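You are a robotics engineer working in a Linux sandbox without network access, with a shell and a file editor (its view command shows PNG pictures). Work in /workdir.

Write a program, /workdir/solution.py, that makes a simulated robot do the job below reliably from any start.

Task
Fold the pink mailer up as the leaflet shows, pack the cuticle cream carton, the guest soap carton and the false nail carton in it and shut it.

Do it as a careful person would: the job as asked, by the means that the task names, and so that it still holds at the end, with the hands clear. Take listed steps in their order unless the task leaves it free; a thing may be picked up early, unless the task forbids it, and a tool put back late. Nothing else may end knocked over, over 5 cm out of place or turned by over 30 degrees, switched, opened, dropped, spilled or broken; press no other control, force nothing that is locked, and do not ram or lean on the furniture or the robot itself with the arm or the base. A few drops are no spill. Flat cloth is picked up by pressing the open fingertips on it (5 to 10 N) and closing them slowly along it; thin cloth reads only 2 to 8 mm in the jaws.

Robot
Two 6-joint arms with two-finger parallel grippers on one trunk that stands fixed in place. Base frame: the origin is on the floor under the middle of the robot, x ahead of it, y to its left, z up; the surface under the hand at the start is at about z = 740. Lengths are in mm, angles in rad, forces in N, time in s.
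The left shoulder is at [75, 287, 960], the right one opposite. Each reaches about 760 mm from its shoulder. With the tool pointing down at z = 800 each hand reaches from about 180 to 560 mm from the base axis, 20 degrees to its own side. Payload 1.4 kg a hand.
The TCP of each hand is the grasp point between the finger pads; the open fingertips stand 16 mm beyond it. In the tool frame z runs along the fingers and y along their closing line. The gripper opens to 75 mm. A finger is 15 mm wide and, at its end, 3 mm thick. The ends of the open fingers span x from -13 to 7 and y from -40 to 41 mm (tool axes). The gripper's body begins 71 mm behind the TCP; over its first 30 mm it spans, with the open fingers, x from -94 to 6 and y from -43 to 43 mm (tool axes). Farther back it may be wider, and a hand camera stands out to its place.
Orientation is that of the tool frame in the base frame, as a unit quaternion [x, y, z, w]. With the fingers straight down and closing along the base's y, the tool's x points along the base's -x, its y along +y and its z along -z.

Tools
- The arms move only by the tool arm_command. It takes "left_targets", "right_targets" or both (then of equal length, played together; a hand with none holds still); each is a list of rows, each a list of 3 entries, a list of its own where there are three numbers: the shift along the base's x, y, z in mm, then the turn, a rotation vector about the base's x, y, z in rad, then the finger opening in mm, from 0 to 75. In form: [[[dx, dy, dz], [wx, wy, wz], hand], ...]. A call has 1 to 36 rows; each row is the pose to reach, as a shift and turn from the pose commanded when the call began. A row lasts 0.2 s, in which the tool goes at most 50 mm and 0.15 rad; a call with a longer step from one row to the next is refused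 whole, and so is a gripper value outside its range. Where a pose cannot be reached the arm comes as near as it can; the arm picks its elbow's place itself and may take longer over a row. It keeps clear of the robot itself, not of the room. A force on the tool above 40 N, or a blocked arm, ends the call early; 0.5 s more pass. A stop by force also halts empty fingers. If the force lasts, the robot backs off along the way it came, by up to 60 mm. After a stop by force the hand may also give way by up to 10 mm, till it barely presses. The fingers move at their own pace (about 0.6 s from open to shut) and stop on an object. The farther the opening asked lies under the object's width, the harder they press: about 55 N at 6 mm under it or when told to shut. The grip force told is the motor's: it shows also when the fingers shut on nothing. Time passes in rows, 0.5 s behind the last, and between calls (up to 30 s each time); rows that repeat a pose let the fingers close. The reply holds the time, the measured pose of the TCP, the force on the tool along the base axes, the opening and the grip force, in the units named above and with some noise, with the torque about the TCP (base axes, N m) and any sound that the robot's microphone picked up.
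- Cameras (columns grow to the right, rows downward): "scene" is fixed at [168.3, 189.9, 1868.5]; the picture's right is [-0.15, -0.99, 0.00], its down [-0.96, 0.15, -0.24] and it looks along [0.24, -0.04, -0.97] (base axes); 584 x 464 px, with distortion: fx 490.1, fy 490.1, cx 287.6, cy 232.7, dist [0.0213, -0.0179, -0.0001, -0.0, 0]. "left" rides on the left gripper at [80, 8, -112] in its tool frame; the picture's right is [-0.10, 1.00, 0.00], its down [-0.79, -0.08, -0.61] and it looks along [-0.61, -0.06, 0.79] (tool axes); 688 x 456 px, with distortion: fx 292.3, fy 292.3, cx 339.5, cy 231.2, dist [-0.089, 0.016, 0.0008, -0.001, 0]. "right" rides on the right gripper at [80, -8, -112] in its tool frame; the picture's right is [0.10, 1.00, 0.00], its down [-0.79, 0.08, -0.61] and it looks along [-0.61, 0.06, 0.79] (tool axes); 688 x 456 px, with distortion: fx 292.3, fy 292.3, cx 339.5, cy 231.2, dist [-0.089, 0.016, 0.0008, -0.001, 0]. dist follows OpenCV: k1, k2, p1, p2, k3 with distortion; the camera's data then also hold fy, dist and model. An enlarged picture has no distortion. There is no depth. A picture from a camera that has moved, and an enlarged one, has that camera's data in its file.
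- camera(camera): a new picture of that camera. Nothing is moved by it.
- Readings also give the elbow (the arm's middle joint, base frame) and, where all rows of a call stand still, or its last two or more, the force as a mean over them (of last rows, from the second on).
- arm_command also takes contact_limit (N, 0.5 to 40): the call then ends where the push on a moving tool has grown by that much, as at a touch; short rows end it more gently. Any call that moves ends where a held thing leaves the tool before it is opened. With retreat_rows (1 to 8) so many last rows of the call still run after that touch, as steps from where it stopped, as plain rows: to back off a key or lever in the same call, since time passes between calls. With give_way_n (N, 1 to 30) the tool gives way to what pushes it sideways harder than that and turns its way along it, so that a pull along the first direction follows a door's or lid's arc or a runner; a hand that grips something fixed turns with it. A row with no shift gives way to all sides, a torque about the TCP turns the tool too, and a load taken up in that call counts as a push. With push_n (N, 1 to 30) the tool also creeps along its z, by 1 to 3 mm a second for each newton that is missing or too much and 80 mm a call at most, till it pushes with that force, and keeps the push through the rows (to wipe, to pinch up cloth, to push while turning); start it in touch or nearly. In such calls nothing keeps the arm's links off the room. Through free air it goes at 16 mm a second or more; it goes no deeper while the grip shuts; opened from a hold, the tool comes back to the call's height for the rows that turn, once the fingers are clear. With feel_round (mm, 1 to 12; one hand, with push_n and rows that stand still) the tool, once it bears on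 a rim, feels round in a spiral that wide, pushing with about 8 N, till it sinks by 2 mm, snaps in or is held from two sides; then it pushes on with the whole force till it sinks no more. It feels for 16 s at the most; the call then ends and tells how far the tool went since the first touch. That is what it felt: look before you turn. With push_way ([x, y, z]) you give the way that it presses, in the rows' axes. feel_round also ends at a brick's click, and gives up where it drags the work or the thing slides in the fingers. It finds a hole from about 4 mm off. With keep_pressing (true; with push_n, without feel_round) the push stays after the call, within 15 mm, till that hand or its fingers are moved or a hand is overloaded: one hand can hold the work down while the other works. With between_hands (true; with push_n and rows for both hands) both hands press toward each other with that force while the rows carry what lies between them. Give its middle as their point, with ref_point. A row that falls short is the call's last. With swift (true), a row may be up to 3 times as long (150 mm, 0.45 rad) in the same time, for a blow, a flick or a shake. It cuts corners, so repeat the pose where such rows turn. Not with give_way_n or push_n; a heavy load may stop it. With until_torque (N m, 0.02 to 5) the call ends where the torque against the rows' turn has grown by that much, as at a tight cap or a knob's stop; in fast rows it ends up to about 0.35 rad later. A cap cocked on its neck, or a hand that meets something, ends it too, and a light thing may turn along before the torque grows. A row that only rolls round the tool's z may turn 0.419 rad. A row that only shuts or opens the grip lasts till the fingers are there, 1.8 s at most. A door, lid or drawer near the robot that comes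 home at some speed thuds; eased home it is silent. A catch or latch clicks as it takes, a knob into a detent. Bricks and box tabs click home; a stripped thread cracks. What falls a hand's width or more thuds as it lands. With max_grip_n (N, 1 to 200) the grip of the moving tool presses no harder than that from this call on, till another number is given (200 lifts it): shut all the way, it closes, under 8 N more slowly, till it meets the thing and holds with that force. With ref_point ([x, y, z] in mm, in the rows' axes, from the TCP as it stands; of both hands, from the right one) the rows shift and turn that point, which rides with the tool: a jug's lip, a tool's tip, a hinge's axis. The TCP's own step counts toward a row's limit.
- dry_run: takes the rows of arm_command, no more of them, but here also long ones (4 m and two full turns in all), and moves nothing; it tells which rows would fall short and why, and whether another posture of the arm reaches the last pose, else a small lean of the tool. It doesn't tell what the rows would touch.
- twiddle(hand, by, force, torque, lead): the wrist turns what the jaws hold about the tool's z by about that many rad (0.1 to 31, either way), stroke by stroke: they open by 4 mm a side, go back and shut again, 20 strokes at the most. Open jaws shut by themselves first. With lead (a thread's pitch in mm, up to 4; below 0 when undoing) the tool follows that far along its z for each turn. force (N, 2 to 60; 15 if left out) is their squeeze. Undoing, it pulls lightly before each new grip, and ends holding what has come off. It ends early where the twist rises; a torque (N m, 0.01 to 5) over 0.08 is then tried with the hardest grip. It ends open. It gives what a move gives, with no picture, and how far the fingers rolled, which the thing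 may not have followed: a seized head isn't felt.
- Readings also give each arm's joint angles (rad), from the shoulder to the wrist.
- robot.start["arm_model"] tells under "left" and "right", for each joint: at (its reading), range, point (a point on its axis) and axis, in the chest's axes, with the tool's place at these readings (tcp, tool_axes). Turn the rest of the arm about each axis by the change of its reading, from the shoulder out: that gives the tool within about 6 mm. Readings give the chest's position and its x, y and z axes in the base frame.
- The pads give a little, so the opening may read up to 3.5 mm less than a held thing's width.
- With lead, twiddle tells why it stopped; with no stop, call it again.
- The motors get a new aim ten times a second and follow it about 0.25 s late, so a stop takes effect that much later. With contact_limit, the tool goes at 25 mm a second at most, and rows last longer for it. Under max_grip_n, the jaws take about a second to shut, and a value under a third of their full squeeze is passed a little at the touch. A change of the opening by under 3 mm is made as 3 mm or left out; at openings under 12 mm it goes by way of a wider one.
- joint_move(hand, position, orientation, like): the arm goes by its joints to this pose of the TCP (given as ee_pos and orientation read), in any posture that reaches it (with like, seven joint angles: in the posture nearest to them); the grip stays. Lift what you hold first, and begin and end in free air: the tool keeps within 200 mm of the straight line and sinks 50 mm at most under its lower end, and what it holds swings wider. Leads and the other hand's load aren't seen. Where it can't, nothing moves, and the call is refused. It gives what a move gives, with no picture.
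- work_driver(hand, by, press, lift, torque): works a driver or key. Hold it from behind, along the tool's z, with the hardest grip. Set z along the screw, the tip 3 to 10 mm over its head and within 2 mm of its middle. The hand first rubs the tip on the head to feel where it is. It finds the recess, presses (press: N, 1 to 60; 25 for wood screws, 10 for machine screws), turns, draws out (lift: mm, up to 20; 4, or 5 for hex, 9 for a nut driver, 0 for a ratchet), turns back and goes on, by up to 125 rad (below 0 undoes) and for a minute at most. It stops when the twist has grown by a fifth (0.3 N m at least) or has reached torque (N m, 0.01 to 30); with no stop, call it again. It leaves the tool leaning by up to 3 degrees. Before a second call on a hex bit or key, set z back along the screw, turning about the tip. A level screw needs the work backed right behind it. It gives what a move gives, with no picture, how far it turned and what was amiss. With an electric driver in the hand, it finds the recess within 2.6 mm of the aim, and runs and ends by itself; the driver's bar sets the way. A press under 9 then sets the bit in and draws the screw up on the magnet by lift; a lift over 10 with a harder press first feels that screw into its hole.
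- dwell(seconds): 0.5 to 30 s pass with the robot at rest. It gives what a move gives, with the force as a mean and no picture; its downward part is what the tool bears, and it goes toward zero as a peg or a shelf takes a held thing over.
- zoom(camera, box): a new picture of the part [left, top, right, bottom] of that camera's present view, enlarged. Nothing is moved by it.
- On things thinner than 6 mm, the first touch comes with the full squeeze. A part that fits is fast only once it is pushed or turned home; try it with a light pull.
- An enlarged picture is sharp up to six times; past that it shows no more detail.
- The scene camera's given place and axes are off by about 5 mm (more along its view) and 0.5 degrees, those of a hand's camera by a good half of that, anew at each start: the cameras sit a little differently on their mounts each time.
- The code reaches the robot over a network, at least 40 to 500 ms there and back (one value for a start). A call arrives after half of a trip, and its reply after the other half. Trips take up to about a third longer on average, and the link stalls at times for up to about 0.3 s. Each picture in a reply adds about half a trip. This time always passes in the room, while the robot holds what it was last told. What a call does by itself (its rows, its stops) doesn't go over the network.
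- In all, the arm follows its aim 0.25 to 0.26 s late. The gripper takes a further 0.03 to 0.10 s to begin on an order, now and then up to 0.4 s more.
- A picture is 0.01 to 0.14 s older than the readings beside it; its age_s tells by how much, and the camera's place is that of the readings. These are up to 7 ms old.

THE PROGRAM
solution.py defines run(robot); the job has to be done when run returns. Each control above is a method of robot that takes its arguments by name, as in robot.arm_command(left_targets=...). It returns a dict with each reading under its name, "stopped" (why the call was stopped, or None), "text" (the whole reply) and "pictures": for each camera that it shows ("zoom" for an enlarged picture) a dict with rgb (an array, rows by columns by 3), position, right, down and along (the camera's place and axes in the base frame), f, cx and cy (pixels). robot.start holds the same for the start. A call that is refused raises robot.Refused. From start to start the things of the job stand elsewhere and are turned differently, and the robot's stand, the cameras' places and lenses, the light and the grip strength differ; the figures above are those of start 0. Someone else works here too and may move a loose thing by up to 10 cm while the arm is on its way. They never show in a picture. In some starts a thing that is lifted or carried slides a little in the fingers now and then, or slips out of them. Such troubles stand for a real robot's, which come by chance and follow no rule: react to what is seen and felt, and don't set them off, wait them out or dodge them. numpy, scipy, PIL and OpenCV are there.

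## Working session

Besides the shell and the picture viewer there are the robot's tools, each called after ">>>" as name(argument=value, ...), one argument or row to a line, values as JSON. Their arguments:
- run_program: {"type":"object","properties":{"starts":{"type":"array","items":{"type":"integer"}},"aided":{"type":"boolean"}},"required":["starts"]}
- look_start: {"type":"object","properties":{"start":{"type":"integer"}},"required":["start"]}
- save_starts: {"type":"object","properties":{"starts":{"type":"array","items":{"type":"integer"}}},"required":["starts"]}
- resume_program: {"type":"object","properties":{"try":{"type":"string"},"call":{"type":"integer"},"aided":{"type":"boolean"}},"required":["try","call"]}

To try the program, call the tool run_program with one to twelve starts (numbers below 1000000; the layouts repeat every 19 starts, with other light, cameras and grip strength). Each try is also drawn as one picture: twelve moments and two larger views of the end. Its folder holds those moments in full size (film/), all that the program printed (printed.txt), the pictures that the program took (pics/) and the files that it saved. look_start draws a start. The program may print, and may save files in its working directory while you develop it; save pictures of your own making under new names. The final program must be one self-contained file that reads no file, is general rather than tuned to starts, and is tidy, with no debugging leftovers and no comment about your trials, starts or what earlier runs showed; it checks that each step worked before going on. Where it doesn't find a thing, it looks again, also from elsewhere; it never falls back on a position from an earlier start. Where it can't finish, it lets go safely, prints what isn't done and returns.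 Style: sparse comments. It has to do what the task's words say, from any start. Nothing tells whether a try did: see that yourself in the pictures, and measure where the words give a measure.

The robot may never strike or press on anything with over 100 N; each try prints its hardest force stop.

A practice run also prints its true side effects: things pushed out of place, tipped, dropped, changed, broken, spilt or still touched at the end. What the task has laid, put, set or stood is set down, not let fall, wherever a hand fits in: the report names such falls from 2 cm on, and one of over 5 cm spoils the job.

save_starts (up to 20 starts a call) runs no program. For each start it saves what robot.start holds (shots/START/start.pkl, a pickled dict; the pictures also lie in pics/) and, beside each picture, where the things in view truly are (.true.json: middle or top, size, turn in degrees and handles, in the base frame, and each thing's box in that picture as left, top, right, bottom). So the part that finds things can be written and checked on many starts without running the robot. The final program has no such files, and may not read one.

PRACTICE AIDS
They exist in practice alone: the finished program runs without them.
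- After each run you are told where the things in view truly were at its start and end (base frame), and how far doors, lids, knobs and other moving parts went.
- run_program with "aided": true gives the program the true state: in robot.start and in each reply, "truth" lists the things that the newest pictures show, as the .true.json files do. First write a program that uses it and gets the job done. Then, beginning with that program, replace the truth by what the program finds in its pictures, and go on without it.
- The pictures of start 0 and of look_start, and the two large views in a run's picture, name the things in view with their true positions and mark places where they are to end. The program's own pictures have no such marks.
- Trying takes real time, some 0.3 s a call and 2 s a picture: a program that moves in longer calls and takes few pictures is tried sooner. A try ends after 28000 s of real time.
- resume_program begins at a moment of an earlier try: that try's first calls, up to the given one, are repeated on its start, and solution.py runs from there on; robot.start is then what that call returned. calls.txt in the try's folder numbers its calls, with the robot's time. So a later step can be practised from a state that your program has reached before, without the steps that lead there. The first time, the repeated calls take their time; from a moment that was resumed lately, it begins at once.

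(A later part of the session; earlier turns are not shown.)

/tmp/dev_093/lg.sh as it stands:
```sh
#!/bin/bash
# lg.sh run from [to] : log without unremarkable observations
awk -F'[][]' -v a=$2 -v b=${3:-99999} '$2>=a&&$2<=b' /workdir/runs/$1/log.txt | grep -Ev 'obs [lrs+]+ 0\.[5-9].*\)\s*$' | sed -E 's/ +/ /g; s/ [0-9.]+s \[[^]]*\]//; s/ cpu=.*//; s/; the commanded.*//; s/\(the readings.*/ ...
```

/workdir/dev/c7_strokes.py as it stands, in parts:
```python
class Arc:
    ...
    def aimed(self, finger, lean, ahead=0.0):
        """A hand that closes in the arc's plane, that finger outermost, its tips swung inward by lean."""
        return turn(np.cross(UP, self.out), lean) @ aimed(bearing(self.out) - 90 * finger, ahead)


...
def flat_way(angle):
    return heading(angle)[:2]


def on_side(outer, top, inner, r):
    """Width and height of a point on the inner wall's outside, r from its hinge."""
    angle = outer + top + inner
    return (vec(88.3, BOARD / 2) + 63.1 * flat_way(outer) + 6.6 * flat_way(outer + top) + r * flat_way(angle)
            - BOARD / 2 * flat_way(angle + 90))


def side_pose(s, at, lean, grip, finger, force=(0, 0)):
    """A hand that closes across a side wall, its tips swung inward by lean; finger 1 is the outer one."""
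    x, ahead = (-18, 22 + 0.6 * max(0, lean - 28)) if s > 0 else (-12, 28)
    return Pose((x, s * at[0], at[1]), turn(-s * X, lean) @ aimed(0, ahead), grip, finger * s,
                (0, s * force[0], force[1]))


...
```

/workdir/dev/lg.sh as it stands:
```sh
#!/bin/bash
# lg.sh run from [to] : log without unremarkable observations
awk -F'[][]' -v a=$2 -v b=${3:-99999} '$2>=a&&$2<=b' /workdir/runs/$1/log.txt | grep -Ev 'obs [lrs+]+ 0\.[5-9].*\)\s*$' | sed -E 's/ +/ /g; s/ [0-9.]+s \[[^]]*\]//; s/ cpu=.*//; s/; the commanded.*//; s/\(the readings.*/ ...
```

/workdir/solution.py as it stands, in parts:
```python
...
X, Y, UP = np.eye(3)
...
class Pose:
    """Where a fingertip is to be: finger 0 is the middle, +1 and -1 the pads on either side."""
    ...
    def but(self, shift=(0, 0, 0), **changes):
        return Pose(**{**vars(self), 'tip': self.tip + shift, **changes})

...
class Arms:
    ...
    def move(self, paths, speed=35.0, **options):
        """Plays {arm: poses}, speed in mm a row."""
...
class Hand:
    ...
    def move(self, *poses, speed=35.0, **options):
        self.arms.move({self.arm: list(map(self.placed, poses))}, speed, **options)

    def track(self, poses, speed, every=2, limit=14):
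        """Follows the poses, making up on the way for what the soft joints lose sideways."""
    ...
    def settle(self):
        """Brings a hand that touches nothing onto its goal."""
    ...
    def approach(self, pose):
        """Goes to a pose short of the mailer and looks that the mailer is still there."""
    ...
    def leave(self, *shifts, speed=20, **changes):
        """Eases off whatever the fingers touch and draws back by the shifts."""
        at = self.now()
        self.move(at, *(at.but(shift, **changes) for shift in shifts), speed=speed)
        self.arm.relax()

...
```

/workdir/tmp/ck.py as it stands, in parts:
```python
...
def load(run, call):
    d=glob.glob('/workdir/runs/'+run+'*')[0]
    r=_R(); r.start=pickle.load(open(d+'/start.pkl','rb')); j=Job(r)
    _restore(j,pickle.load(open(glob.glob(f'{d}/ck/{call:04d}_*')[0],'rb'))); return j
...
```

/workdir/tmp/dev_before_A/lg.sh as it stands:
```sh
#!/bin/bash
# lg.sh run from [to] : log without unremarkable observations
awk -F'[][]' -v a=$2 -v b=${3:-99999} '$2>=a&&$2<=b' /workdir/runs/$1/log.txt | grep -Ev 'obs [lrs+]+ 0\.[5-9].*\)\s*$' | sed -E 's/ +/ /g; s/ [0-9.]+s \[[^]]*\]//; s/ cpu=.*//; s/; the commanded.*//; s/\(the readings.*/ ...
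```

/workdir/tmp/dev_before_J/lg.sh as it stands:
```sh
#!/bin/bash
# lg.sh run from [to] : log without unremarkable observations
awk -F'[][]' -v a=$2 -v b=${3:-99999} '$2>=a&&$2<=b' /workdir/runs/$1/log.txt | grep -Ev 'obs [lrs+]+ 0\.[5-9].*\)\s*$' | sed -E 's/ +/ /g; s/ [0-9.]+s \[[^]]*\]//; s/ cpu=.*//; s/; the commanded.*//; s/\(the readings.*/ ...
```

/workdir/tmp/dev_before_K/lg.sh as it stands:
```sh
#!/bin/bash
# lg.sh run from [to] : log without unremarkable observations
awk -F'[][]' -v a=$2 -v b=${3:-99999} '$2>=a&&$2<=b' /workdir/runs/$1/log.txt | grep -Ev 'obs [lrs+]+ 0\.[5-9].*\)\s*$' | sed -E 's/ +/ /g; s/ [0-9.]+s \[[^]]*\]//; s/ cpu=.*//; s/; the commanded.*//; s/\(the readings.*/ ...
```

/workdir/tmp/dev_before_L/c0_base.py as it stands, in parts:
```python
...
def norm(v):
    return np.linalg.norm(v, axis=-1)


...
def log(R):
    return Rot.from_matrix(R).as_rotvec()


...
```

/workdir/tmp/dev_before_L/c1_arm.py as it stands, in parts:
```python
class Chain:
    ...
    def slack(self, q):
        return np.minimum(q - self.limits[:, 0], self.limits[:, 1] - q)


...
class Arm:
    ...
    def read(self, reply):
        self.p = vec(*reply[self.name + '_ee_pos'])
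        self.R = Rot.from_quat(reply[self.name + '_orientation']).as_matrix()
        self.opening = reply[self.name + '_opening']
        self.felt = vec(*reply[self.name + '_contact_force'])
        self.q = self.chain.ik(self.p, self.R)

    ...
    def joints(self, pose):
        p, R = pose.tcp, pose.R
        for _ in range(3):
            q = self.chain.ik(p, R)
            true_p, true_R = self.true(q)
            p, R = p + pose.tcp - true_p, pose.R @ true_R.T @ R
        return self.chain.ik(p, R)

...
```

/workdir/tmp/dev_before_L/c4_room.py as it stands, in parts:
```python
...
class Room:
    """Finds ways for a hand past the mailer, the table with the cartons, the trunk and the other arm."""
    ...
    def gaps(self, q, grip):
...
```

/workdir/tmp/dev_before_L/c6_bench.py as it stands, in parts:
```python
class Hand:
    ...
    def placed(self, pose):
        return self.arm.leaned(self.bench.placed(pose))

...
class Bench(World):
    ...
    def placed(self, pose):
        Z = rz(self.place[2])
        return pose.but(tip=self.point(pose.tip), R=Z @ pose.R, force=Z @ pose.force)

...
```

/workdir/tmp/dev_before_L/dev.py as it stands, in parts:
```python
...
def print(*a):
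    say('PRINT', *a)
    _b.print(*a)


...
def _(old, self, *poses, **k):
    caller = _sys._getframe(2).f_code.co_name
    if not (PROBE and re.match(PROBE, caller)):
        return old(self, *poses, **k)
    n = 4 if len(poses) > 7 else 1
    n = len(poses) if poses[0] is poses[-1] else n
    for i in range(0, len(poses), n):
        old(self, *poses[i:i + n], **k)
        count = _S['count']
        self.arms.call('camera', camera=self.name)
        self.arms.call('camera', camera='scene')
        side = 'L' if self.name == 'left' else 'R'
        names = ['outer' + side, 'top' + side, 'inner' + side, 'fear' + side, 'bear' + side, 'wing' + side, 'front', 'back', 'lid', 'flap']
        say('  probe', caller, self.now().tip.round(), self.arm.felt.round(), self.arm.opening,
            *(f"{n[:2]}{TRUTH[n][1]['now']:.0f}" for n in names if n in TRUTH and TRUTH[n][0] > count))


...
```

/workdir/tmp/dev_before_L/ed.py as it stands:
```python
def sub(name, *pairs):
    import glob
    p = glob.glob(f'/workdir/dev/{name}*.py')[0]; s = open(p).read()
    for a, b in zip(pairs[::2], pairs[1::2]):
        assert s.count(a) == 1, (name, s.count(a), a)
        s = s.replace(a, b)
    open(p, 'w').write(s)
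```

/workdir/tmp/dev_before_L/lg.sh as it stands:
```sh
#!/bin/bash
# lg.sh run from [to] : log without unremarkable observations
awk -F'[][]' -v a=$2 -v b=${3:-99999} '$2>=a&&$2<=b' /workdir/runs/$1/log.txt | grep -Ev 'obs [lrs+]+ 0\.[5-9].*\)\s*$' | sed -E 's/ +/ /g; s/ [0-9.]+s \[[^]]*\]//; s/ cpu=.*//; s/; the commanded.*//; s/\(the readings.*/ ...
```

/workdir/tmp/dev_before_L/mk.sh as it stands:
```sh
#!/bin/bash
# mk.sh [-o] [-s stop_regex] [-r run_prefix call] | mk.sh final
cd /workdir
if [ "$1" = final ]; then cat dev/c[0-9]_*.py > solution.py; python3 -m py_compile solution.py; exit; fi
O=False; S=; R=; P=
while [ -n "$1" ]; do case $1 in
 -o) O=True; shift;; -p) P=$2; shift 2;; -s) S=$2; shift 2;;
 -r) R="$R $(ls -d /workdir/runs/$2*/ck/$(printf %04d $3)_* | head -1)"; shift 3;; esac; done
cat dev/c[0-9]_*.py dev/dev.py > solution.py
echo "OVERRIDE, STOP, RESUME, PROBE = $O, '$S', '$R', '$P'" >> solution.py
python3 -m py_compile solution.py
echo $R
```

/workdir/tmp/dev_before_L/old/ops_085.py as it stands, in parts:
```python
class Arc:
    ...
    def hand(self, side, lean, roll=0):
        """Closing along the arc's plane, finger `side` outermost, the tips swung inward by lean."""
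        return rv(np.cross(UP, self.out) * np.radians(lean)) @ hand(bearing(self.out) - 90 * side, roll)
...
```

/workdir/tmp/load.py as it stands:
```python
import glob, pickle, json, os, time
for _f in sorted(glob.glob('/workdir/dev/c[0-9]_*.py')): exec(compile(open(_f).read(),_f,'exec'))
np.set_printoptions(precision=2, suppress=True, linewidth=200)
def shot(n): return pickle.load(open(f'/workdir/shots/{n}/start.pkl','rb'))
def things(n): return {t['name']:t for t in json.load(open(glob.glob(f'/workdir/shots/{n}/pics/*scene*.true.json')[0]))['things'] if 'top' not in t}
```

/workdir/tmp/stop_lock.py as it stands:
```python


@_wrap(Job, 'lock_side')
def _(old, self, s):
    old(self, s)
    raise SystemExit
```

>>> resume_program(
  try="106_start60",
  call=734,
  aided=true,
)

```text
start 60: the program ran to its end; ended at 1322 s after 137 calls; force stops 0; side effects: gift left side is still touched; gift left inner is still touched; picture: runs/111_start60/film.png
truly, at the start (base frame, mm): pink mailer middle [420.0, 247.0, 741.0], turned -68.0 degrees; cuticle cream carton middle [464.0, -187.0, 753.0], turned -30.0 degrees; pink mailer top [424.0, 249.0, 743.0], turned -68.0 degrees; guest soap carton middle [494.0, -135.0, 752.0], turned -30.0 degrees; false nail carton middle [524.0, -81.0, 752.0], turned -30.0 degrees; pink mailer front wall middle [344.0, 216.0, 741.0], turned to 0.0 degrees (shut 90.0, open 0.0); pink mailer left front ear middle [304.0, 316.0, 741.0], turned to -0.0 degrees (shut 90.0, open 0.0); pink mailer left outer wall middle [375.0, 358.0, 741.0], turned to -0.0 degrees (shut 90.0, open 0.0); pink mailer right front ear middle [386.0, 117.0, 741.0], turned to -0.0 degrees (shut 90.0, open 0.0); pink mailer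 left wall top middle [361.0, 391.0, 741.0], turned to -0.0 degrees (shut 90.0, open 0.0); pink mailer back wall middle [497.0, 279.0, 741.0], turned to -0.0 degrees (shut 90.0, open 0.0); folded purple t-shirt middle [506.0, -463.0, 769.0], turned -89.0 degrees; pink mailer right outer wall middle [466.0, 136.0, 741.0], turned to -0.0 degrees (shut 90.0, open 0.0); pink mailer left back ear middle [455.0, 378.0, 741.0], turned to 0.0 degrees (shut 90.0, open 0.0); pink mailer left inner wall middle [348.0, 422.0, 741.0], turned to -0.0 degrees (shut 90.0, open 0.0); folded purple t-shirt middle [512.0, -458.0, 749.0], turned -91.0 degrees
truly, at the end (base frame, mm): pink mailer middle [355.0, 241.0, 741.0], turned -74.0 degrees; cuticle cream carton middle [464.0, -187.0, 753.0], turned -30.0 degrees; pink mailer top [358.0, 242.0, 743.0], turned -74.0 degrees; guest soap carton middle [494.0, -135.0, 752.0], turned -30.0 degrees; false nail carton middle [524.0, -81.0, 752.0], turned -30.0 degrees; pink mailer left front ear middle [303.0, 315.0, 772.0], turned to 89.8 degrees (shut 90.0, open 0.0); pink mailer left inner wall middle [332.0, 319.0, 773.0], turned to 86.3 degrees (shut 90.0, open 0.0); pink mailer left outer wall middle [330.0, 326.0, 773.0], turned to 90.3 degrees (shut 90.0, open 0.0); pink mailer left wall top middle [331.0, 322.0, 804.0], turned to 94.1 degrees (shut 90.0, open 0.0); pink mailer left back ear middle [359.0, 331.0, 772.0], turned to 89.8 degrees (shut 90.0, open 0.0); pink mailer right inner wall middle [383.0, 142.0, 809.0], turned to 71.0 degrees (shut 90.0, open 0.0); pink mailer front wall middle [304.0, 227.0, 773.0], turned to 89.0 degrees (shut 90.0, open 0.0); pink mailer right wall top middle [390.0, 116.0, 792.0], turned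 to 34.3 degrees (shut 90.0, open 0.0); pink mailer right front ear middle [350.0, 151.0, 772.0], turned to 90.0 degrees (shut 90.0, open 0.0); pink mailer right lid wing middle [434.0, 160.0, 854.0], turned to 0.1 degrees (shut 90.0, open 0.0); pink mailer left lid wing middle [378.0, 352.0, 854.0], turned to 1.3 degrees (shut 90.0, open 0.0)
truly, parts that move: pink mailer front wall turns from 90 (shut) to 0 (open) degrees: 0 at the start, 0 to 89 on the way, 89 at the end; pink mailer left front ear turns from 90 (shut) to 0 (open) degrees: -0 at the start, -0 to 89.9 on the way, 89.8 at the end; pink mailer left outer wall turns from 90 (shut) to 0 (open) degrees: -0 at the start, -0 to 90.4 on the way, 90.3 at the end; pink mailer right front ear turns from 90 (shut) to 0 (open) degrees: -0 at the start, -0 to 109.7 on the way, 90 at the end; pink mailer left wall top turns from 90 (shut) to 0 (open) degrees: -0 at the start, -0 to 94.1 on the way, 94.1 at the end; pink mailer back wall turns from 90 (shut) to 0 (open) degrees: -0 at the start, -0 to 89.2 on the way, 89.2 at the end; pink mailer right outer wall turns from 90 (shut) to 0 (open) degrees: -0 at the start, -0 to 90.4 on the way, 48.7 at the end; pink mailer left back ear turns from 90 (shut) to 0 (open) degrees: 0 at the start, 0 to 89.8 on the way, 89.8 at the end
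```

```bash
cd /workdir; cp tmp/final_107.py solution.py; r=$(ls -t runs | head -1); echo $r; W=110 bash dev/lg.sh $r 730
```

```text
111_start60
[734] == lock_side_-1 t=0
[737] obs r+s 0.78 d(8,-10,-0.7) front=89~0/89 back=90~0 lid=-3~0 fearL=90~0/90 bearL=90~0/90 wingL=3~0/1 oute
[742] probe roll_side [ -14. -128. 65.] [-2. -2. 2.] 30.6 ou46 to34 in70 fe89 be90 wi0 fr89
[748] probe roll_side [-12. -97. 73.] [-2. -3. 2.] 30.6 ou63 to34 in70 fe89 be90 wi0 fr89
[751] probe roll_side [-11. -71. 68.] [-2. -6. 3.] 31.0 ou90 to35 in71 fe90 be90 wi0 fr89
[754] probe roll_side [-11. -75. 82.] [ 2. -1. -2.] 14.8 ou89 to34 in71 fe90 be90 wi0 fr89
[757] probe roll_side [-13. -82. 66.] [ 1. 1. 11.] 15.5 ou86 to55 in88 fe89 be89 wi0 fr89
[760] probe roll_side [-14. -79. 63.] [-5. -8. 20.] 15.8 ou88 to64 in96 fe89 be89 wi0 fr89
[763] probe roll_side [-18. -61. 44.] [-2. -6. -0.] 26.3 ou89 to48 in99 fe90 be90 wi0 fr89
[766] probe roll_side [-17. -62. 38.] [-4. -9. 3.] 24.5 ou90 to49 in104 fe90 be90 wi0 fr89
[769] probe roll_side [-17. -64. 36.] [-1. -5. 4.] 21.2 ou90 to50 in109 fe90 be90 wi0 fr89
[772] probe roll_side [-15. -70. 28.] [ 2. -1. 1.] 14.4 ou90 to54 in118 fe90 be90 wi0 fr89
[775] probe seat_side [-12. -76. 31.] [-3. -4. 0.] 29.2 ou88 to49 in104 fe89 be89 wi0 fr89 ba89
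[778] probe seat_side [-12. -77. 31.] [-1. 1. 2.] 29.2 ou88 to49 in105 fe89 be89 wi0 fr89 ba89
[781] probe seat_side [-11. -78. 18.] [-0. 0. 2.] 29.2 ou89 to51 in110 fe89 be89 fr89 ba89
[784] probe seat_side [-11. -78. 18.] [-0. 0. 3.] 29.2 ou89 to51 in110 fe89 be89 fr89 ba89
[790] probe seat_side [-14. -85. 13.] [ 2. 10. 0.] 8.3 ou90 to58 in121 fe90 be90 fr89 ba89
[793] probe seat_side [-14. -85. 13.] [2. 9. 0.] 8.3 ou90 to58 in121 fe90 be90 fr89 ba89
[796] probe seat_side [-14. -85. 13.] [3. 8. 0.] 8.3 ou90 to58 in121 fe90 be90 fr89 ba89
[799] probe seat_side [-17. -89. 7.] [-3. 1. 28.] 8.3 ou90 to60 in119 fe90 be90 fr89 ba89
[802] probe seat_side [-17. -89. 7.] [-2. 3. 28.] 8.3 ou90 to60 in119 fe90 be90 fr89 ba89
[805] probe seat_side [-16. -89. 7.] [-2. 3. 28.] 8.3 ou90 to61 in119 fe90 be90 fr89 ba89
[808] probe seat_side [-16. -89. 7.] [-4. 3. 28.] 8.3 ou90 to61 in119 fe90 be90 fr89 ba89
[811] probe seat_side [-16. -89. 7.] [-3. 4. 28.] 8.3 ou90 to61 in119 fe90 be90 fr89 ba89
[814] probe seat_side [-14. -88. 12.] [-5. -1. 24.] 8.3 ou90 to62 in118 fe90 be90 fr89 ba89
[817] probe seat_side [-14. -88. 12.] [-5. -1. 23.] 8.3 ou90 to62 in118 fe90 be90 fr89 ba89
[820] probe seat_side [-14. -88. 12.] [-5. -1. 24.] 8.3 ou90 to62 in118 fe90 be90 fr89 ba89
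[823] probe seat_side [-14. -86. 13.] [-1. -0. 1.] 8.3 ou90 to62 in118 fe90 be90 fr89 ba89
[826] probe seat_side [-15. -87. 12.] [2. 2. 0.] 30.6 ou90 to56 in115 fe90 be90 fr89 ba89
[829] probe seat_side [-15. -87. 12.] [1. 2. 2.] 30.6 ou90 to56 in115 fe90 be90 fr89 ba89
[832] probe seat_side [-15. -87. 12.] [2. 1. 1.] 30.6 ou90 to56 in115 fe90 be90 fr89 ba89
[835] probe seat_side [-15. -87. 12.] [0. 1. 1.] 30.6 ou90 to56 in115 fe90 be90 fr89 ba89
[838] probe seat_side [-14. -90. 83.] [-0. -0. -1.] 30.6 ou52 to35 in71 fe89 be89 wi0 fr89
[841] probe seat_side [ -6. -81. 80.] [ 4. 4. -1.] 0.0 ou52 to35 in71 fe89 be89 wi0 fr89
[844] probe seat_side [ -6. -80. 81.] [ 3. 3. -1.] 0.0 ou52 to35 in71 fe89 be89 wi0 fr89
[847] probe seat_side [ -7. -78. 76.] [-0. -1. 2.] 0.0 ou51 to36 in76 fe89 be89 wi0 fr89
[850] probe seat_side [ -6. -79. 74.] [-0. 0. 2.] 0.0 ou51 to36 in78 fe89 be89 wi0 fr89
[856] probe seat_side [ 0. -72. 69.] [-1. -2. 4.] 0.0 ou51 to38 in82 fe90 be89 wi0 fr89
[859] probe seat_side [ 1. -71. 68.] [-2. -5. 16.] 0.0 ou52 to36 in84 fe97 be96 wi0 fr89 li-1
[862] probe seat_side [ -2. -71. 64.] [-2. -8. 25.] 0.0 ou54 to32 in88 fe110 be110 wi0 fr89
[865] probe seat_side [ 1. -73. 80.] [ 0. 0. -2.] 0.0 ou51 to34 in75 fe90 be90 wi0 fr89 li-1
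[868] probe seat_side [ 4. -63. 89.] [-3. -6. -0.] 0.0 ou51 to34 in71 fe90 be90 wi0 fr89
[871] obs r+s 0.70 d(7,-10,-0.8) outerR=50~0/49 topR=49~3/34! innerR=54~3/71!
```

```bash
cd /workdir; cp tmp/dev_before_L/c7_strokes.py dev/; cd dev; cat > /tmp/e2.py <<'E'
from ed import sub
sub('c7', '''def roll_side(hand''', '''def crease_side(hand, s, outer, top, inner):
    """Stands a wall that has sprung back up again and presses its top crease right over."""
    def pose(outer, top, newtons):
        at, push = on_side(outer, top, inner, 0), min(newtons / 2, 2) * flat_way(outer + 90) - newtons * flat_way(outer)
        return Pose((-12, s * at[0], at[1]), aimed(-90 * s, 90 - outer), force=(0, s * push[0], push[1]))

    first = pose(outer, top, 0)
    hand.approach(first.but(-first.R[:, 2] * 40))
    hand.move(*[first.but(-first.R[:, 2] * 8)] * 2)
    hand.settle()
    hand.track([pose(a, top, 4) for a in np.linspace(outer, 90, 8)], 6, 2, 6)
    hand.move(pose(90, 60, 14), pose(90, 85, 20), pose(90, 100, 24), speed=3)
    hand.move(*(pose(a, 55, 3) for a in np.linspace(90, 50, 5)), speed=10)
    hand.leave(s * Y * 25 + UP * 25)


def roll_side(hand''')
sub('c8', '''            if self[names[0]] < 80:
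''', '''            if self[names[0]] < 80:
                if self[names[1]] + self[names[2]] > 70:
                    crease_side(hand, s, *(self[name] for name in names))
''')
E
PYTHONPATH=. python3 /tmp/e2.py; cd ..; bash dev/mk.sh -p 'crease_side|track|roll_side|seat_side' -r 106_start60 734; cat tmp/stop_lock.py >> solution.py
```

```text
/workdir/runs/106_start60/ck/0734_lock_side_-1.pkl
```

>>> resume_program(
  try="106_start60",
  call=734,
  aided=true,
)

```text
start 60: the program ran to its end; ended at 1368 s after 202 calls; force stops 0; side effects: gift left side is still touched; gift left inner is still touched; picture: runs/112_start60/film.png
truly, at the start (base frame, mm): pink mailer middle [420.0, 247.0, 741.0], turned -68.0 degrees; cuticle cream carton middle [464.0, -187.0, 753.0], turned -30.0 degrees; pink mailer top [424.0, 249.0, 743.0], turned -68.0 degrees; guest soap carton middle [494.0, -135.0, 752.0], turned -30.0 degrees; false nail carton middle [524.0, -81.0, 752.0], turned -30.0 degrees; pink mailer front wall middle [344.0, 216.0, 741.0], turned to 0.0 degrees (shut 90.0, open 0.0); pink mailer left front ear middle [304.0, 316.0, 741.0], turned to -0.0 degrees (shut 90.0, open 0.0); pink mailer left outer wall middle [375.0, 358.0, 741.0], turned to -0.0 degrees (shut 90.0, open 0.0); pink mailer right front ear middle [386.0, 117.0, 741.0], turned to -0.0 degrees (shut 90.0, open 0.0); pink mailer left wall top middle [361.0, 391.0, 741.0], turned to -0.0 degrees (shut 90.0, open 0.0); pink mailer back wall middle [497.0, 279.0, 741.0], turned to -0.0 degrees (shut 90.0, open 0.0); folded purple t-shirt middle [506.0, -463.0, 769.0], turned -89.0 degrees; pink mailer right outer wall middle [466.0, 136.0, 741.0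], turned to -0.0 degrees (shut 90.0, open 0.0); pink mailer left back ear middle [455.0, 378.0, 741.0], turned to 0.0 degrees (shut 90.0, open 0.0); pink mailer left inner wall middle [348.0, 422.0, 741.0], turned to -0.0 degrees (shut 90.0, open 0.0); folded purple t-shirt middle [512.0, -458.0, 749.0], turned -91.0 degrees
truly, at the end (base frame, mm): pink mailer middle [355.0, 241.0, 741.0], turned -74.0 degrees; cuticle cream carton middle [464.0, -187.0, 753.0], turned -30.0 degrees; pink mailer top [359.0, 242.0, 743.0], turned -74.0 degrees; guest soap carton middle [494.0, -135.0, 752.0], turned -30.0 degrees; false nail carton middle [524.0, -81.0, 752.0], turned -30.0 degrees; pink mailer left front ear middle [303.0, 314.0, 772.0], turned to 89.8 degrees (shut 90.0, open 0.0); pink mailer left inner wall middle [332.0, 319.0, 773.0], turned to 86.3 degrees (shut 90.0, open 0.0); pink mailer left outer wall middle [330.0, 326.0, 773.0], turned to 90.3 degrees (shut 90.0, open 0.0); pink mailer left wall top middle [331.0, 322.0, 804.0], turned to 94.1 degrees (shut 90.0, open 0.0); pink mailer right inner wall middle [387.0, 132.0, 810.0], turned to 66.1 degrees (shut 90.0, open 0.0); pink mailer front wall middle [305.0, 226.0, 773.0], turned to 89.2 degrees (shut 90.0, open 0.0); pink mailer right wall top middle [393.0, 110.0, 787.0], turned to 32.1 degrees (shut 90.0, open 0.0); pink mailer right front ear middle [351.0, 151.0, 772.0], turned to 90.0 degrees (shut 90.0, open 0.0); pink mailer left lid wing middle [378.0, 352.0, 854.0], turned to 1.3 degrees (shut 90.0, open 0.0); pink mailer right lid wing middle [434.0, 160.0, 854.0], turned to 0.1 degrees (shut 90.0, open 0.0); pink mailer back wall middle [405.0, 256.0, 773.0], turned to 89.4 degrees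 (shut 90.0, open 0.0)
truly, parts that move: pink mailer front wall turns from 90 (shut) to 0 (open) degrees: 0 at the start, 0 to 89.2 on the way, 89.2 at the end; pink mailer left front ear turns from 90 (shut) to 0 (open) degrees: -0 at the start, -0 to 90 on the way, 89.8 at the end; pink mailer left outer wall turns from 90 (shut) to 0 (open) degrees: -0 at the start, -0 to 90.4 on the way, 90.3 at the end; pink mailer right front ear turns from 90 (shut) to 0 (open) degrees: -0 at the start, -0 to 120.2 on the way, 90 at the end; pink mailer left wall top turns from 90 (shut) to 0 (open) degrees: -0 at the start, -0 to 94.1 on the way, 94.1 at the end; pink mailer back wall turns from 90 (shut) to 0 (open) degrees: -0 at the start, -0 to 89.4 on the way, 89.4 at the end; pink mailer right outer wall turns from 90 (shut) to 0 (open) degrees: -0 at the start, -0 to 90.4 on the way, 49 at the end; pink mailer left back ear turns from 90 (shut) to 0 (open) degrees: 0 at the start, 0 to 89.8 on the way, 89.8 at the end
```

```bash
cd /workdir; cp tmp/final_107.py solution.py; r=$(ls -t runs | head -1); echo $r; W=110 bash dev/lg.sh $r 730 | sed 's/ fe[0-9]* be.*//'
```

```text
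112_start60
[734] == lock_side_-1 t=0
[737] obs r+s 0.75 d(8,-10,-0.8) front=89~0/89 back=90~0 lid=-3~0 flap=3~1 fearL=90~0/90 bearL=90~0 wingL=3~0/
[744] probe crease_side [ -10. -138. 65.] [-4. -3. 1.] 0.0 ou46 to34 in70
[750] probe track [ -14. -127. 56.] [-2. -3. 2.] 0.0 ou46 to34 in70
[753] probe track [ -14. -115. 64.] [-3. -4. 3.] 0.0 ou55 to34 in70
[756] probe track [ -14. -115. 65.] [-4. -4. 0.] 0.0 ou52 to34 in70
[759] probe track [ -9. -106. 67.] [-4. -5. 0.] 0.0 ou51 to34 in71
[762] probe track [-12. -98. 67.] [-3. -6. 1.] 0.0 ou53 to35 in74
[765] probe track [-13. -93. 68.] [-5. -7. 1.] 0.0 ou58 to36 in75
[768] probe track [-17. -93. 65.] [5. 5. 1.] 0.0 ou55 to39 in80
[771] probe track [-17. -91. 65.] [4. 4. 1.] 0.0 ou57 to40 in79
[774] probe crease_side [-17. -84. 65.] [ 2. -0. 17.] 0.0 ou58 to40 in79
[777] probe crease_side [-18. -85. 64.] [ 1. -3. 25.] 0.0 ou58 to42 in76
[780] probe crease_side [-19. -86. 59.] [-0. -1. 30.] 0.0 ou57 to44 in74
[783] probe crease_side [-16. -83. 66.] [2. 3. 0.] 0.0 ou58 to43 in76
[786] probe crease_side [-10. -89. 69.] [-4. -6. -0.] 0.0 ou51 to36 in77
[789] probe crease_side [ -14. -102. 64.] [5. 6. 0.] 0.0 ou44 to37 in80
[792] probe crease_side [ -19. -119. 59.] [4. 4. 1.] 0.0 ou44 to38 in78
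[795] probe crease_side [ -18. -127. 53.] [4. 3. 0.] 0.0 ou37 to38 in78
[799] obs r+s 0.58 d(8,-10,-0.8) fearR=91~0/86! outerR=47~0/41! topR=45~2/34! innerR=58~2/70!
[805] probe roll_side [ -14. -132. 64.] [-2. -2. 2.] 29.5 ou41 to34 in70
[810] probe roll_side [-12. -94. 71.] [-2. -3. 1.] 29.5 ou64 to34 in71
[813] probe roll_side [-12. -70. 68.] [-4. -8. 4.] 29.9 ou90 to36 in73
[816] probe roll_side [-17. -69. 69.] [ 1. -1. -3.] 32.8 ou88 to34 in71
[819] probe roll_side [-16. -66. 63.] [ 1. -0. 1.] 31.0 ou85 to42 in86
[822] probe roll_side [-16. -68. 54.] [-2. -4. 2.] 26.3 ou87 to38 in106
[825] probe roll_side [-17. -69. 46.] [-2. -5. 4.] 18.0 ou90 to50 in111
[828] probe roll_side [-16. -59. 43.] [-2. -6. 0.] 28.8 ou90 to46 in102
[831] probe roll_side [-16. -61. 36.] [-2. -9. 3.] 24.5 ou90 to48 in106
[834] probe roll_side [-16. -64. 32.] [ 1. -1. 5.] 19.8 ou90 to50 in113
[837] probe roll_side [-14. -69. 28.] [2. 0. 4.] 15.5 ou90 to52 in118
[840] probe seat_side [-12. -74. 31.] [-2. -5. -1.] 28.8 ou88 to46 in106
[843] probe seat_side [-12. -75. 31.] [-3. -6. 1.] 28.8 ou88 to46 in106
[846] probe seat_side [-12. -75. 19.] [-0. -0. 3.] 28.8 ou89 to49 in111
[849] probe seat_side [-12. -75. 18.] [-0. -0. 3.] 28.8 ou89 to49 in111
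[855] probe seat_side [-13. -84. 14.] [ 3. 10. -1.] 8.3 ou90 to58 in122
[858] probe seat_side [-13. -84. 14.] [3. 9. 0.] 8.3 ou90 to58 in121
[861] probe seat_side [-13. -84. 14.] [ 3. 8. -0.] 8.3 ou90 to58 in121
[864] probe seat_side [-15. -88. 8.] [-1. 4. 30.] 8.3 ou90 to60 in119
[867] probe seat_side [-16. -88. 8.] [-2. 4. 31.] 8.3 ou90 to61 in119
[870] probe seat_side [-15. -88. 8.] [-3. 4. 30.] 8.3 ou90 to61 in119
[873] probe seat_side [-15. -88. 8.] [-2. 3. 30.] 8.3 ou90 to61 in119
[876] probe seat_side [-15. -88. 8.] [-3. 4. 30.] 8.3 ou90 to61 in119
[879] probe seat_side [-13. -88. 12.] [-5. 1. 23.] 8.3 ou90 to61 in118
[882] probe seat_side [-13. -88. 12.] [-4. 1. 22.] 8.3 ou90 to61 in118
[885] probe seat_side [-13. -88. 12.] [-5. 1. 22.] 8.3 ou90 to61 in118
[888] probe seat_side [-12. -85. 13.] [-4. -3. 1.] 8.3 ou90 to61 in119
[891] probe seat_side [-12. -89. 12.] [ 3. 6. -0.] 30.6 ou90 to54 in119
[894] probe seat_side [-13. -89. 11.] [ 2. 6. -1.] 30.6 ou90 to54 in120
[897] probe seat_side [-13. -90. 11.] [ 2. 5. -1.] 30.6 ou90 to54 in120
[900] probe seat_side [-13. -90. 11.] [ 1. 5. -2.] 30.6 ou90 to54 in120
[903] probe seat_side [-11. -90. 83.] [ 0. 0. -1.] 30.6 ou52 to35 in71
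[906] probe seat_side [ -6. -83. 76.] [ 3. 4. -1.] 0.0 ou52 to35 in72
[909] probe seat_side [ -4. -79. 80.] [ 3. 4. -1.] 0.0 ou52 to35 in71
[912] probe seat_side [ -4. -78. 74.] [-1. -0. 2.] 0.0 ou51 to36 in77
[915] probe seat_side [ -3. -78. 74.] [-4. -2. 1.] 0.0 ou51 to36 in77
[921] probe seat_side [ -3. -71. 68.] [-3. -6. 6.] 0.0 ou52 to38 in83
[924] probe seat_side [ -2. -69. 68.] [-1. -6. 17.] 0.0 ou54 to34 in86
[927] probe seat_side [ -3. -70. 64.] [-4. -6. 25.] 0.0 ou56 to32 in88
[930] probe seat_side [ -1. -74. 78.] [ 1. 1. -2.] 0.0 ou52 to33 in76
[933] probe seat_side [ 4. -62. 87.] [-2. -7. 0.] 0.0 ou49 to33 in71
[936] obs r+s 0.73 d(7,-10,-0.5) outerR=42~0 topR=29~3/32 innerR=69~3/66
```

```bash
cd /workdir; cp tmp/dev_before_L/c7_strokes.py tmp/dev_before_L/c8_job.py dev/; cd dev; cat > /tmp/e3.py <<'E'
from ed import sub
sub('c7', '''    The push starts close to the two creases: farther out only the inner one would bend.
''', '''    The push starts close to the two creases: farther out only the inner one would bend.
    A wall that has sprung back from an earlier roll is pressed on its very top, the prop drawn back.
''', '''(90, 15, (-2.5, -5.5), 19))]
''', '''(90, 15, (-2.5, -5.5), 19))]
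    if top + inner > 70:
        curl = [pose(90, 40, 80, 60, (-3, 0), 5, 23).but(UP * 5), pose(90, 45, 75, 60, (-3, -10), 5, 23),
                *(pose(90, 50, 70, 60, (-4, -11), 5, grip) for grip in range(23, 42, 3)),
                pose(90, 70, 50, 60, (-8, -19), 5, 41), pose(90, 100, 20, 60, (-6, -22), 5, 41)]
''')
E
PYTHONPATH=. python3 /tmp/e3.py; cd ..; bash dev/mk.sh -p 'roll_side|seat_side' -r 106_start60 734; sed -i 's/n = 4 if len(poses) > 7 else 1/n = 4 if len(poses) == 8 else 1/' solution.py; cat tmp/stop_lock.py >> solution.py
```

```text
/workdir/runs/106_start60/ck/0734_lock_side_-1.pkl
```

>>> resume_program(
  try="106_start60",
  call=734,
  aided=true,
)

```text
start 60: the program ran to its end; ended at 1337 s after 162 calls; force stops 0; side effects: gift left side is still touched; gift left inner is still touched; picture: runs/113_start60/film.png
truly, at the start (base frame, mm): pink mailer middle [420.0, 247.0, 741.0], turned -68.0 degrees; cuticle cream carton middle [464.0, -187.0, 753.0], turned -30.0 degrees; pink mailer top [424.0, 249.0, 743.0], turned -68.0 degrees; guest soap carton middle [494.0, -135.0, 752.0], turned -30.0 degrees; false nail carton middle [524.0, -81.0, 752.0], turned -30.0 degrees; pink mailer front wall middle [344.0, 216.0, 741.0], turned to 0.0 degrees (shut 90.0, open 0.0); pink mailer left front ear middle [304.0, 316.0, 741.0], turned to -0.0 degrees (shut 90.0, open 0.0); pink mailer left outer wall middle [375.0, 358.0, 741.0], turned to -0.0 degrees (shut 90.0, open 0.0); pink mailer right front ear middle [386.0, 117.0, 741.0], turned to -0.0 degrees (shut 90.0, open 0.0); pink mailer left wall top middle [361.0, 391.0, 741.0], turned to -0.0 degrees (shut 90.0, open 0.0); pink mailer back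 wall middle [497.0, 279.0, 741.0], turned to -0.0 degrees (shut 90.0, open 0.0); folded purple t-shirt middle [506.0, -463.0, 769.0], turned -89.0 degrees; pink mailer right outer wall middle [466.0, 136.0, 741.0], turned to -0.0 degrees (shut 90.0, open 0.0); pink mailer left back ear middle [455.0, 378.0, 741.0], turned to 0.0 degrees (shut 90.0, open 0.0); pink mailer left inner wall middle [348.0, 422.0, 741.0], turned to -0.0 degrees (shut 90.0, open 0.0); folded purple t-shirt middle [512.0, -458.0, 749.0], turned -91.0 degrees
truly, at the end (base frame, mm): pink mailer middle [355.0, 240.0, 741.0], turned -74.0 degrees; cuticle cream carton middle [464.0, -187.0, 753.0], turned -30.0 degrees; pink mailer top [359.0, 241.0, 743.0], turned -74.0 degrees; guest soap carton middle [494.0, -135.0, 752.0], turned -30.0 degrees; false nail carton middle [524.0, -81.0, 752.0], turned -30.0 degrees; pink mailer left front ear middle [303.0, 313.0, 772.0], turned to 89.6 degrees (shut 90.0, open 0.0); pink mailer left inner wall middle [332.0, 318.0, 773.0], turned to 86.2 degrees (shut 90.0, open 0.0); pink mailer left outer wall middle [331.0, 325.0, 773.0], turned to 90.1 degrees (shut 90.0, open 0.0); pink mailer left wall top middle [332.0, 321.0, 804.0], turned to 94.3 degrees (shut 90.0, open 0.0); pink mailer left back ear middle [360.0, 330.0, 772.0], turned to 89.6 degrees (shut 90.0, open 0.0); pink mailer right inner wall middle [383.0, 142.0, 809.0], turned to 71.3 degrees (shut 90.0, open 0.0); pink mailer front wall middle [305.0, 225.0, 773.0], turned to 88.8 degrees (shut 90.0, open 0.0); pink mailer right wall top middle [391.0, 116.0, 793.0], turned to 33.7 degrees (shut 90.0, open 0.0); pink mailer right front ear middle [350.0, 150.0, 772.0], turned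 to 90.0 degrees (shut 90.0, open 0.0); pink mailer left lid wing middle [378.0, 351.0, 854.0], turned to 1.3 degrees (shut 90.0, open 0.0); pink mailer right lid wing middle [434.0, 159.0, 854.0], turned to 0.1 degrees (shut 90.0, open 0.0)
truly, parts that move: pink mailer front wall turns from 90 (shut) to 0 (open) degrees: 0 at the start, 0 to 88.8 on the way, 88.8 at the end; pink mailer left front ear turns from 90 (shut) to 0 (open) degrees: -0 at the start, -0 to 89.9 on the way, 89.6 at the end; pink mailer left outer wall turns from 90 (shut) to 0 (open) degrees: -0 at the start, -0 to 90.4 on the way, 90.1 at the end; pink mailer right front ear turns from 90 (shut) to 0 (open) degrees: -0 at the start, -0 to 110.1 on the way, 90 at the end; pink mailer left wall top turns from 90 (shut) to 0 (open) degrees: -0 at the start, -0 to 94.3 on the way, 94.3 at the end; pink mailer back wall turns from 90 (shut) to 0 (open) degrees: -0 at the start, -0 to 89.3 on the way, 89.3 at the end; pink mailer right outer wall turns from 90 (shut) to 0 (open) degrees: -0 at the start, -0 to 90.4 on the way, 50.1 at the end; pink mailer left back ear turns from 90 (shut) to 0 (open) degrees: 0 at the start, 0 to 89.8 on the way, 89.6 at the end
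```

```bash
cd /workdir; cp tmp/final_107.py solution.py; r=$(ls -t runs | head -1); echo $r; W=110 bash dev/lg.sh $r 730 | sed 's/ fe[0-9]* be.*//'
```

```text
113_start60
[734] == lock_side_-1 t=0
[737] obs r+s 0.78 d(8,-10,-0.7) front=89~0/89 back=90~0 lid=-3~0 fearL=90~0/90 bearL=90~0/90 wingL=3~0/1 oute
[743] probe roll_side [ -12. -127. 65.] [-1. -2. 2.] 30.6 ou46 to34 in70
[749] probe roll_side [-14. -95. 71.] [-2. -2. 3.] 30.6 ou63 to34 in70
[752] probe roll_side [-14. -71. 66.] [-2. -7. 4.] 29.9 ou90 to35 in78
[755] probe roll_side [-16. -81. 71.] [1. 0. 2.] 23.0 ou86 to34 in71
[758] probe roll_side [-16. -78. 65.] [-3. -6. 13.] 24.5 ou89 to43 in81
[761] probe roll_side [-17. -78. 66.] [ 1. -5. 12.] 24.5 ou89 to43 in82
[764] probe roll_side [-17. -76. 67.] [-4. -6. 13.] 24.5 ou89 to43 in82
[767] probe roll_side [-15. -79. 65.] [-0. 0. 9.] 29.2 ou86 to59 in80
[770] probe roll_side [-15. -80. 64.] [1. 1. 9.] 32.8 ou84 to55 in78
[773] probe roll_side [-15. -80. 63.] [-2. -1. 8.] 36.4 ou82 to48 in78
[776] probe roll_side [-15. -79. 64.] [ 0. -0. 10.] 36.7 ou82 to48 in78
[779] probe roll_side [-15. -80. 63.] [ 0. 0. 10.] 41.4 ou81 to44 in82
[782] probe roll_side [-17. -76. 60.] [ 1. -2. 15.] 41.8 ou82 to52 in76
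[785] probe roll_side [-18. -76. 57.] [-2. -2. 20.] 42.1 ou83 to58 in69
[788] probe roll_side [-22. -61. 40.] [-3. -6. 0.] 27.4 ou89 to47 in102
[791] probe roll_side [-20. -62. 34.] [-3. -8. 3.] 24.8 ou90 to48 in107
[794] probe roll_side [-20. -65. 30.] [1. 0. 4.] 20.5 ou90 to50 in113
[797] probe roll_side [-19. -70. 25.] [2. 2. 2.] 15.8 ou90 to52 in118
[800] probe seat_side [-13. -76. 31.] [-3. -6. 1.] 29.2 ou88 to47 in105
[803] probe seat_side [-13. -77. 31.] [-3. -4. 1.] 29.2 ou88 to47 in105
[806] probe seat_side [-14. -79. 17.] [-0. -0. 2.] 29.2 ou89 to50 in112
[809] probe seat_side [-13. -79. 17.] [-1. -2. 0.] 29.2 ou89 to50 in112
[815] probe seat_side [-14. -86. 14.] [-2. 0. -0.] 8.6 ou90 to58 in122
[818] probe seat_side [-14. -86. 14.] [-2. 1. 0.] 8.6 ou90 to58 in122
[821] probe seat_side [-14. -86. 14.] [-3. 1. -0.] 8.6 ou90 to58 in121
[824] probe seat_side [-18. -90. 7.] [ 1. 5. 30.] 8.3 ou90 to60 in120
[827] probe seat_side [-18. -90. 7.] [ 0. 4. 28.] 8.3 ou90 to60 in119
[830] probe seat_side [-18. -90. 7.] [-1. 3. 29.] 8.3 ou90 to60 in119
[833] probe seat_side [-18. -90. 7.] [-1. 3. 29.] 8.3 ou90 to60 in119
[836] probe seat_side [-18. -90. 7.] [-1. 3. 29.] 8.3 ou90 to60 in119
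[839] probe seat_side [-15. -89. 11.] [-4. -1. 22.] 8.3 ou90 to61 in119
[842] probe seat_side [-14. -89. 11.] [-4. -2. 23.] 8.3 ou90 to61 in119
[845] probe seat_side [-14. -89. 11.] [-4. -1. 23.] 8.3 ou90 to61 in119
[848] probe seat_side [-15. -87. 11.] [3. 6. 4.] 8.3 ou90 to61 in118
[851] probe seat_side [-15. -88. 11.] [-2. -3. 0.] 30.6 ou90 to55 in116
[854] probe seat_side [-15. -88. 11.] [-1. -2. 1.] 30.6 ou90 to55 in116
[857] probe seat_side [-15. -88. 11.] [-2. -2. 1.] 30.6 ou90 to55 in116
[860] probe seat_side [-15. -88. 11.] [-1. -2. 1.] 30.6 ou90 to55 in116
[863] probe seat_side [-15. -92. 81.] [ 0. 0. -2.] 30.2 ou52 to35 in73
[866] probe seat_side [ -7. -86. 76.] [ 3. 4. -2.] 0.0 ou52 to35 in71
[869] probe seat_side [ -5. -81. 80.] [ 3. 3. -2.] 0.0 ou52 to35 in71
[872] probe seat_side [ -5. -80. 73.] [-1. 0. 2.] 0.0 ou50 to36 in78
[875] probe seat_side [ -4. -79. 73.] [-1. -1. 2.] 0.0 ou50 to36 in79
[881] probe seat_side [ -1. -71. 69.] [ 0. -1. 3.] 0.0 ou52 to37 in82
[884] probe seat_side [ 0. -70. 68.] [-2. -5. 14.] 0.0 ou54 to35 in85
[887] probe seat_side [ -1. -70. 65.] [-4. -7. 24.] 0.0 ou56 to31 in89
[890] probe seat_side [ -2. -72. 81.] [ 2. 3. -2.] 0.0 ou52 to33 in74
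[893] probe seat_side [ 3. -61. 89.] [-4. -5. -0.] 0.0 ou52 to33 in71
[896] obs r+s 0.71 d(7,-9,-0.7) outerR=51~0/50 topR=36~3/34 innerR=68~3/71!
```

```bash
cd /workdir; cmp solution.py tmp/final_107.py && echo same; cat tmp/ck.py; sed -n '/^class Room/,/def way/p' dev/c4_room.py
```

```text
same
exec(open('/workdir/tmp/load.py').read())
import sys
_src=open('/workdir/dev/dev.py').read()
TRUTH,_S={}, {}
exec(_src[_src.index('def _restore'):_src.index('def _compare')])
class _R: pass
def load(run, call):
    d=glob.glob('/workdir/runs/'+run+'*')[0]
    r=_R(); r.start=pickle.load(open(d+'/start.pkl','rb')); j=Job(r)
    _restore(j,pickle.load(open(glob.glob(f'{d}/ck/{call:04d}_*')[0],'rb'))); return j
def info(hand,p):
    j=hand.bench; pl=hand.placed(p); a=hand.arm; q=a.joints(pl)
    return f"{p.tip.round()} th{np.degrees(q[2]+a.chain.bend):.0f} lean{np.degrees(norm(log(pl.R@j.placed(p).R.T))):.0f}{'' if hand.reaches(p) else 'X'} res{(a.true(q)[0]-pl.tcp).round(1)} {np.degrees(a.chain.slack(q)).round()}"
class Room:
    """Finds ways for a hand past the mailer, the table with the cartons, the trunk and the other arm."""

    MARGIN = vec(16, 25, 10, 18)
    TRUNK = vec((168, 260, 865), (105, 330, 1080))

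    def __init__(self, hand, load=False):
        self.bench, self.arm, self.load = hand.bench, hand.arm, load
        self.frames = self.bench.frames()
        other = hand.other.arm
        self.other = spheres(other, other.q, other.opening)
        self.cartons = np.reshape([carton.p[:2] for carton in self.bench.cartons if carton.p is not None], (-1, 2))

    def gaps(self, q, grip):
        points, radii = spheres(self.arm, q, grip, self.load)
        R, t = self.frames
        flat = (points - t[:, None]) @ R
        mailer = np.hypot(np.maximum(BLANK.beside(flat), 0), flat[..., 2]).min(0)
        ground = TABLE + np.interp(cdist(points[:, :2], self.cartons).min(1, initial=999), (50, 110), (23, 0))
        trunk = (np.c_[points[:, 0], abs(points[:, 1]), points[:, 2]] - self.TRUNK[:, None]).max(2).min(0)
        other = (cdist(points, self.other[0]) - self.other[1]).min(1)
        return (np.array([mailer, points[:, 2] - ground, trunk, other]) - radii).min(1)

    def stations(self, pose):
        away = heading(bearing(pose.tip - self.bench.point(X * 30)))
        side = Y * np.sign(self.arm.chain.foot[1])
        front = -heading(self.bench.place[2])
        for shift in (UP * 45, pose.R[:, 2] * -60, UP * 100, UP * 170, away * 50 + UP * 20, away * 100 + UP * 60,
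                      away * 170 + UP * 90, side * 90 + UP * 70, side * 180 + UP * 90, side * 260 + UP * 120,
                      front * 50 + UP * 80, front * 60 + side * 110 + UP * 110):
            yield self.arm.leaned(pose.but(shift, force=(0, 0, 0)))

    def way(self, goal):
```

```bash
cd /workdir; cat > tmp/lean.py <<'E'
exec(open('/workdir/tmp/ck.py').read())
np.set_printoptions(precision=0, suppress=True, linewidth=200)
for d in sorted(glob.glob('/workdir/runs/106_*')):
    for s in (1, -1):
        f = sorted(glob.glob(f'{d}/ck/*lock_side_{s}.pkl'))
        if not f: continue
        j = load(d.split('/')[-1], int(f[0].split('/')[-1][:4]))
        hand = j.left if s > 0 else j.right
        out = []
        for lean, grip in ((55, 30), (66, 36), (72, 44)):
            p = side_pose(s, (78, 64), lean, grip, -1)
            pl = hand.placed(p); q = hand.arm.joints(pl)
            out.append(f"L{lean} x{np.degrees(norm(log(pl.R@j.placed(p).R.T))):.0f} sl{np.degrees(hand.arm.chain.slack(q).min()):.0f}@{hand.arm.chain.slack(q).argmin()} {Room(hand).gaps(q, grip)[1:]}")
        print(d[-2:], s, ' | '.join(out))
E
python3 tmp/lean.py
```

```text
38 1 L55 x0 sl27@4 [ 35.  75. 113.] | L66 x0 sl18@4 [ 25.  86. 113.] | L72 x0 sl13@4 [ 11.  90. 113.]
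38 -1 L55 x0 sl49@3 [ 35.  64. 125.] | L66 x0 sl30@3 [ 27.  66. 125.] | L72 x0 sl20@3 [ 14.  67. 124.]
51 1 L55 x0 sl27@4 [ 35.  82. 114.] | L66 x0 sl18@4 [ 25.  93. 114.] | L72 x0 sl13@4 [ 11.  94. 114.]
51 -1 L55 x0 sl54@3 [ 35.  53. 123.] | L66 x0 sl36@3 [ 27.  55. 122.] | L72 x0 sl25@3 [ 14.  56. 122.]
52 1 L55 x0 sl27@4 [ 35.  86. 113.] | L66 x0 sl18@4 [ 25.  90. 113.] | L72 x0 sl13@4 [ 11.  82. 112.]
52 -1 L55 x0 sl54@3 [ 35.  51. 125.] | L66 x0 sl36@3 [ 27.  53. 125.] | L72 x0 sl26@3 [ 14.  54. 125.]
55 1 L55 x0 sl22@3 [ 35.  87. 111.] | L66 x0 sl13@3 [ 25. 110. 111.] | L72 x0 sl7@3 [ 11. 109. 111.]
55 -1 L55 x0 sl58@5 [ 35.  53. 121.] | L66 x0 sl44@3 [ 27.  55. 121.] | L72 x0 sl34@3 [ 14.  56. 121.]
56 1 L55 x0 sl29@4 [ 35.  70. 112.] | L66 x0 sl20@4 [ 25.  89. 112.] | L72 x0 sl16@4 [ 11. 100. 112.]
56 -1 L55 x0 sl53@3 [ 35.  62. 122.] | L66 x0 sl35@3 [ 27.  64. 122.] | L72 x0 sl24@3 [ 14.  64. 122.]
57 1 L55 x0 sl27@4 [ 35.  73. 113.] | L66 x0 sl18@4 [ 25.  83. 112.] | L72 x0 sl13@4 [ 11.  79. 112.]
57 -1 L55 x0 sl51@3 [ 35.  64. 124.] | L66 x0 sl32@3 [ 27.  66. 124.] | L72 x0 sl22@3 [ 14.  67. 124.]
58 1 L55 x0 sl28@4 [ 35.  68. 112.] | L66 x0 sl19@4 [ 25.  86. 112.] | L72 x0 sl15@4 [ 11.  88. 111.]
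58 -1 L55 x0 sl54@3 [ 35.  59. 125.] | L66 x0 sl36@3 [ 27.  61. 125.] | L72 x0 sl25@3 [ 14.  61. 125.]
59 1 L55 x0 sl28@4 [ 35.  84. 113.] | L66 x0 sl20@4 [ 25.  95. 112.] | L72 x0 sl16@4 [ 11.  98. 112.]
59 -1 L55 x0 sl55@3 [ 35.  54. 124.] | L66 x0 sl37@3 [ 27.  55. 123.] | L72 x0 sl26@3 [ 14.  56. 123.]
60 1 L55 x0 sl27@4 [ 35.  72. 112.] | L66 x0 sl18@4 [ 25.  88. 112.] | L72 x0 sl13@4 [ 11.  99. 112.]
60 -1 L55 x0 sl55@3 [ 35.  59. 125.] | L66 x0 sl37@3 [ 27.  61. 124.] | L72 x0 sl27@3 [ 14.  61. 124.]
61 1 L55 x0 sl27@4 [ 35.  86. 120.] | L66 x0 sl18@4 [ 25.  96. 119.] | L72 x0 sl14@4 [ 11. 101. 119.]
61 -1 L55 x0 sl52@3 [ 35.  63. 122.] | L66 x0 sl34@3 [ 27.  65. 122.] | L72 x0 sl23@3 [ 14.  65. 122.]
62 1 L55 x0 sl27@4 [ 35.  74. 113.] | L66 x0 sl18@4 [ 25.  89. 113.] | L72 x0 sl14@4 [ 11.  85. 113.]
62 -1 L55 x0 sl50@3 [ 35.  57. 120.] | L66 x0 sl31@3 [ 27.  59. 120.] | L72 x0 sl21@3 [ 14.  60. 120.]
63 1 L55 x0 sl27@4 [ 35.  75. 115.] | L66 x0 sl18@4 [ 25.  78. 115.] | L72 x0 sl13@4 [ 11.  74. 114.]
63 -1 L55 x0 sl52@3 [ 35.  48. 121.] | L66 x0 sl33@3 [ 27.  49. 121.] | L72 x0 sl23@3 [ 14.  50. 121.]
```

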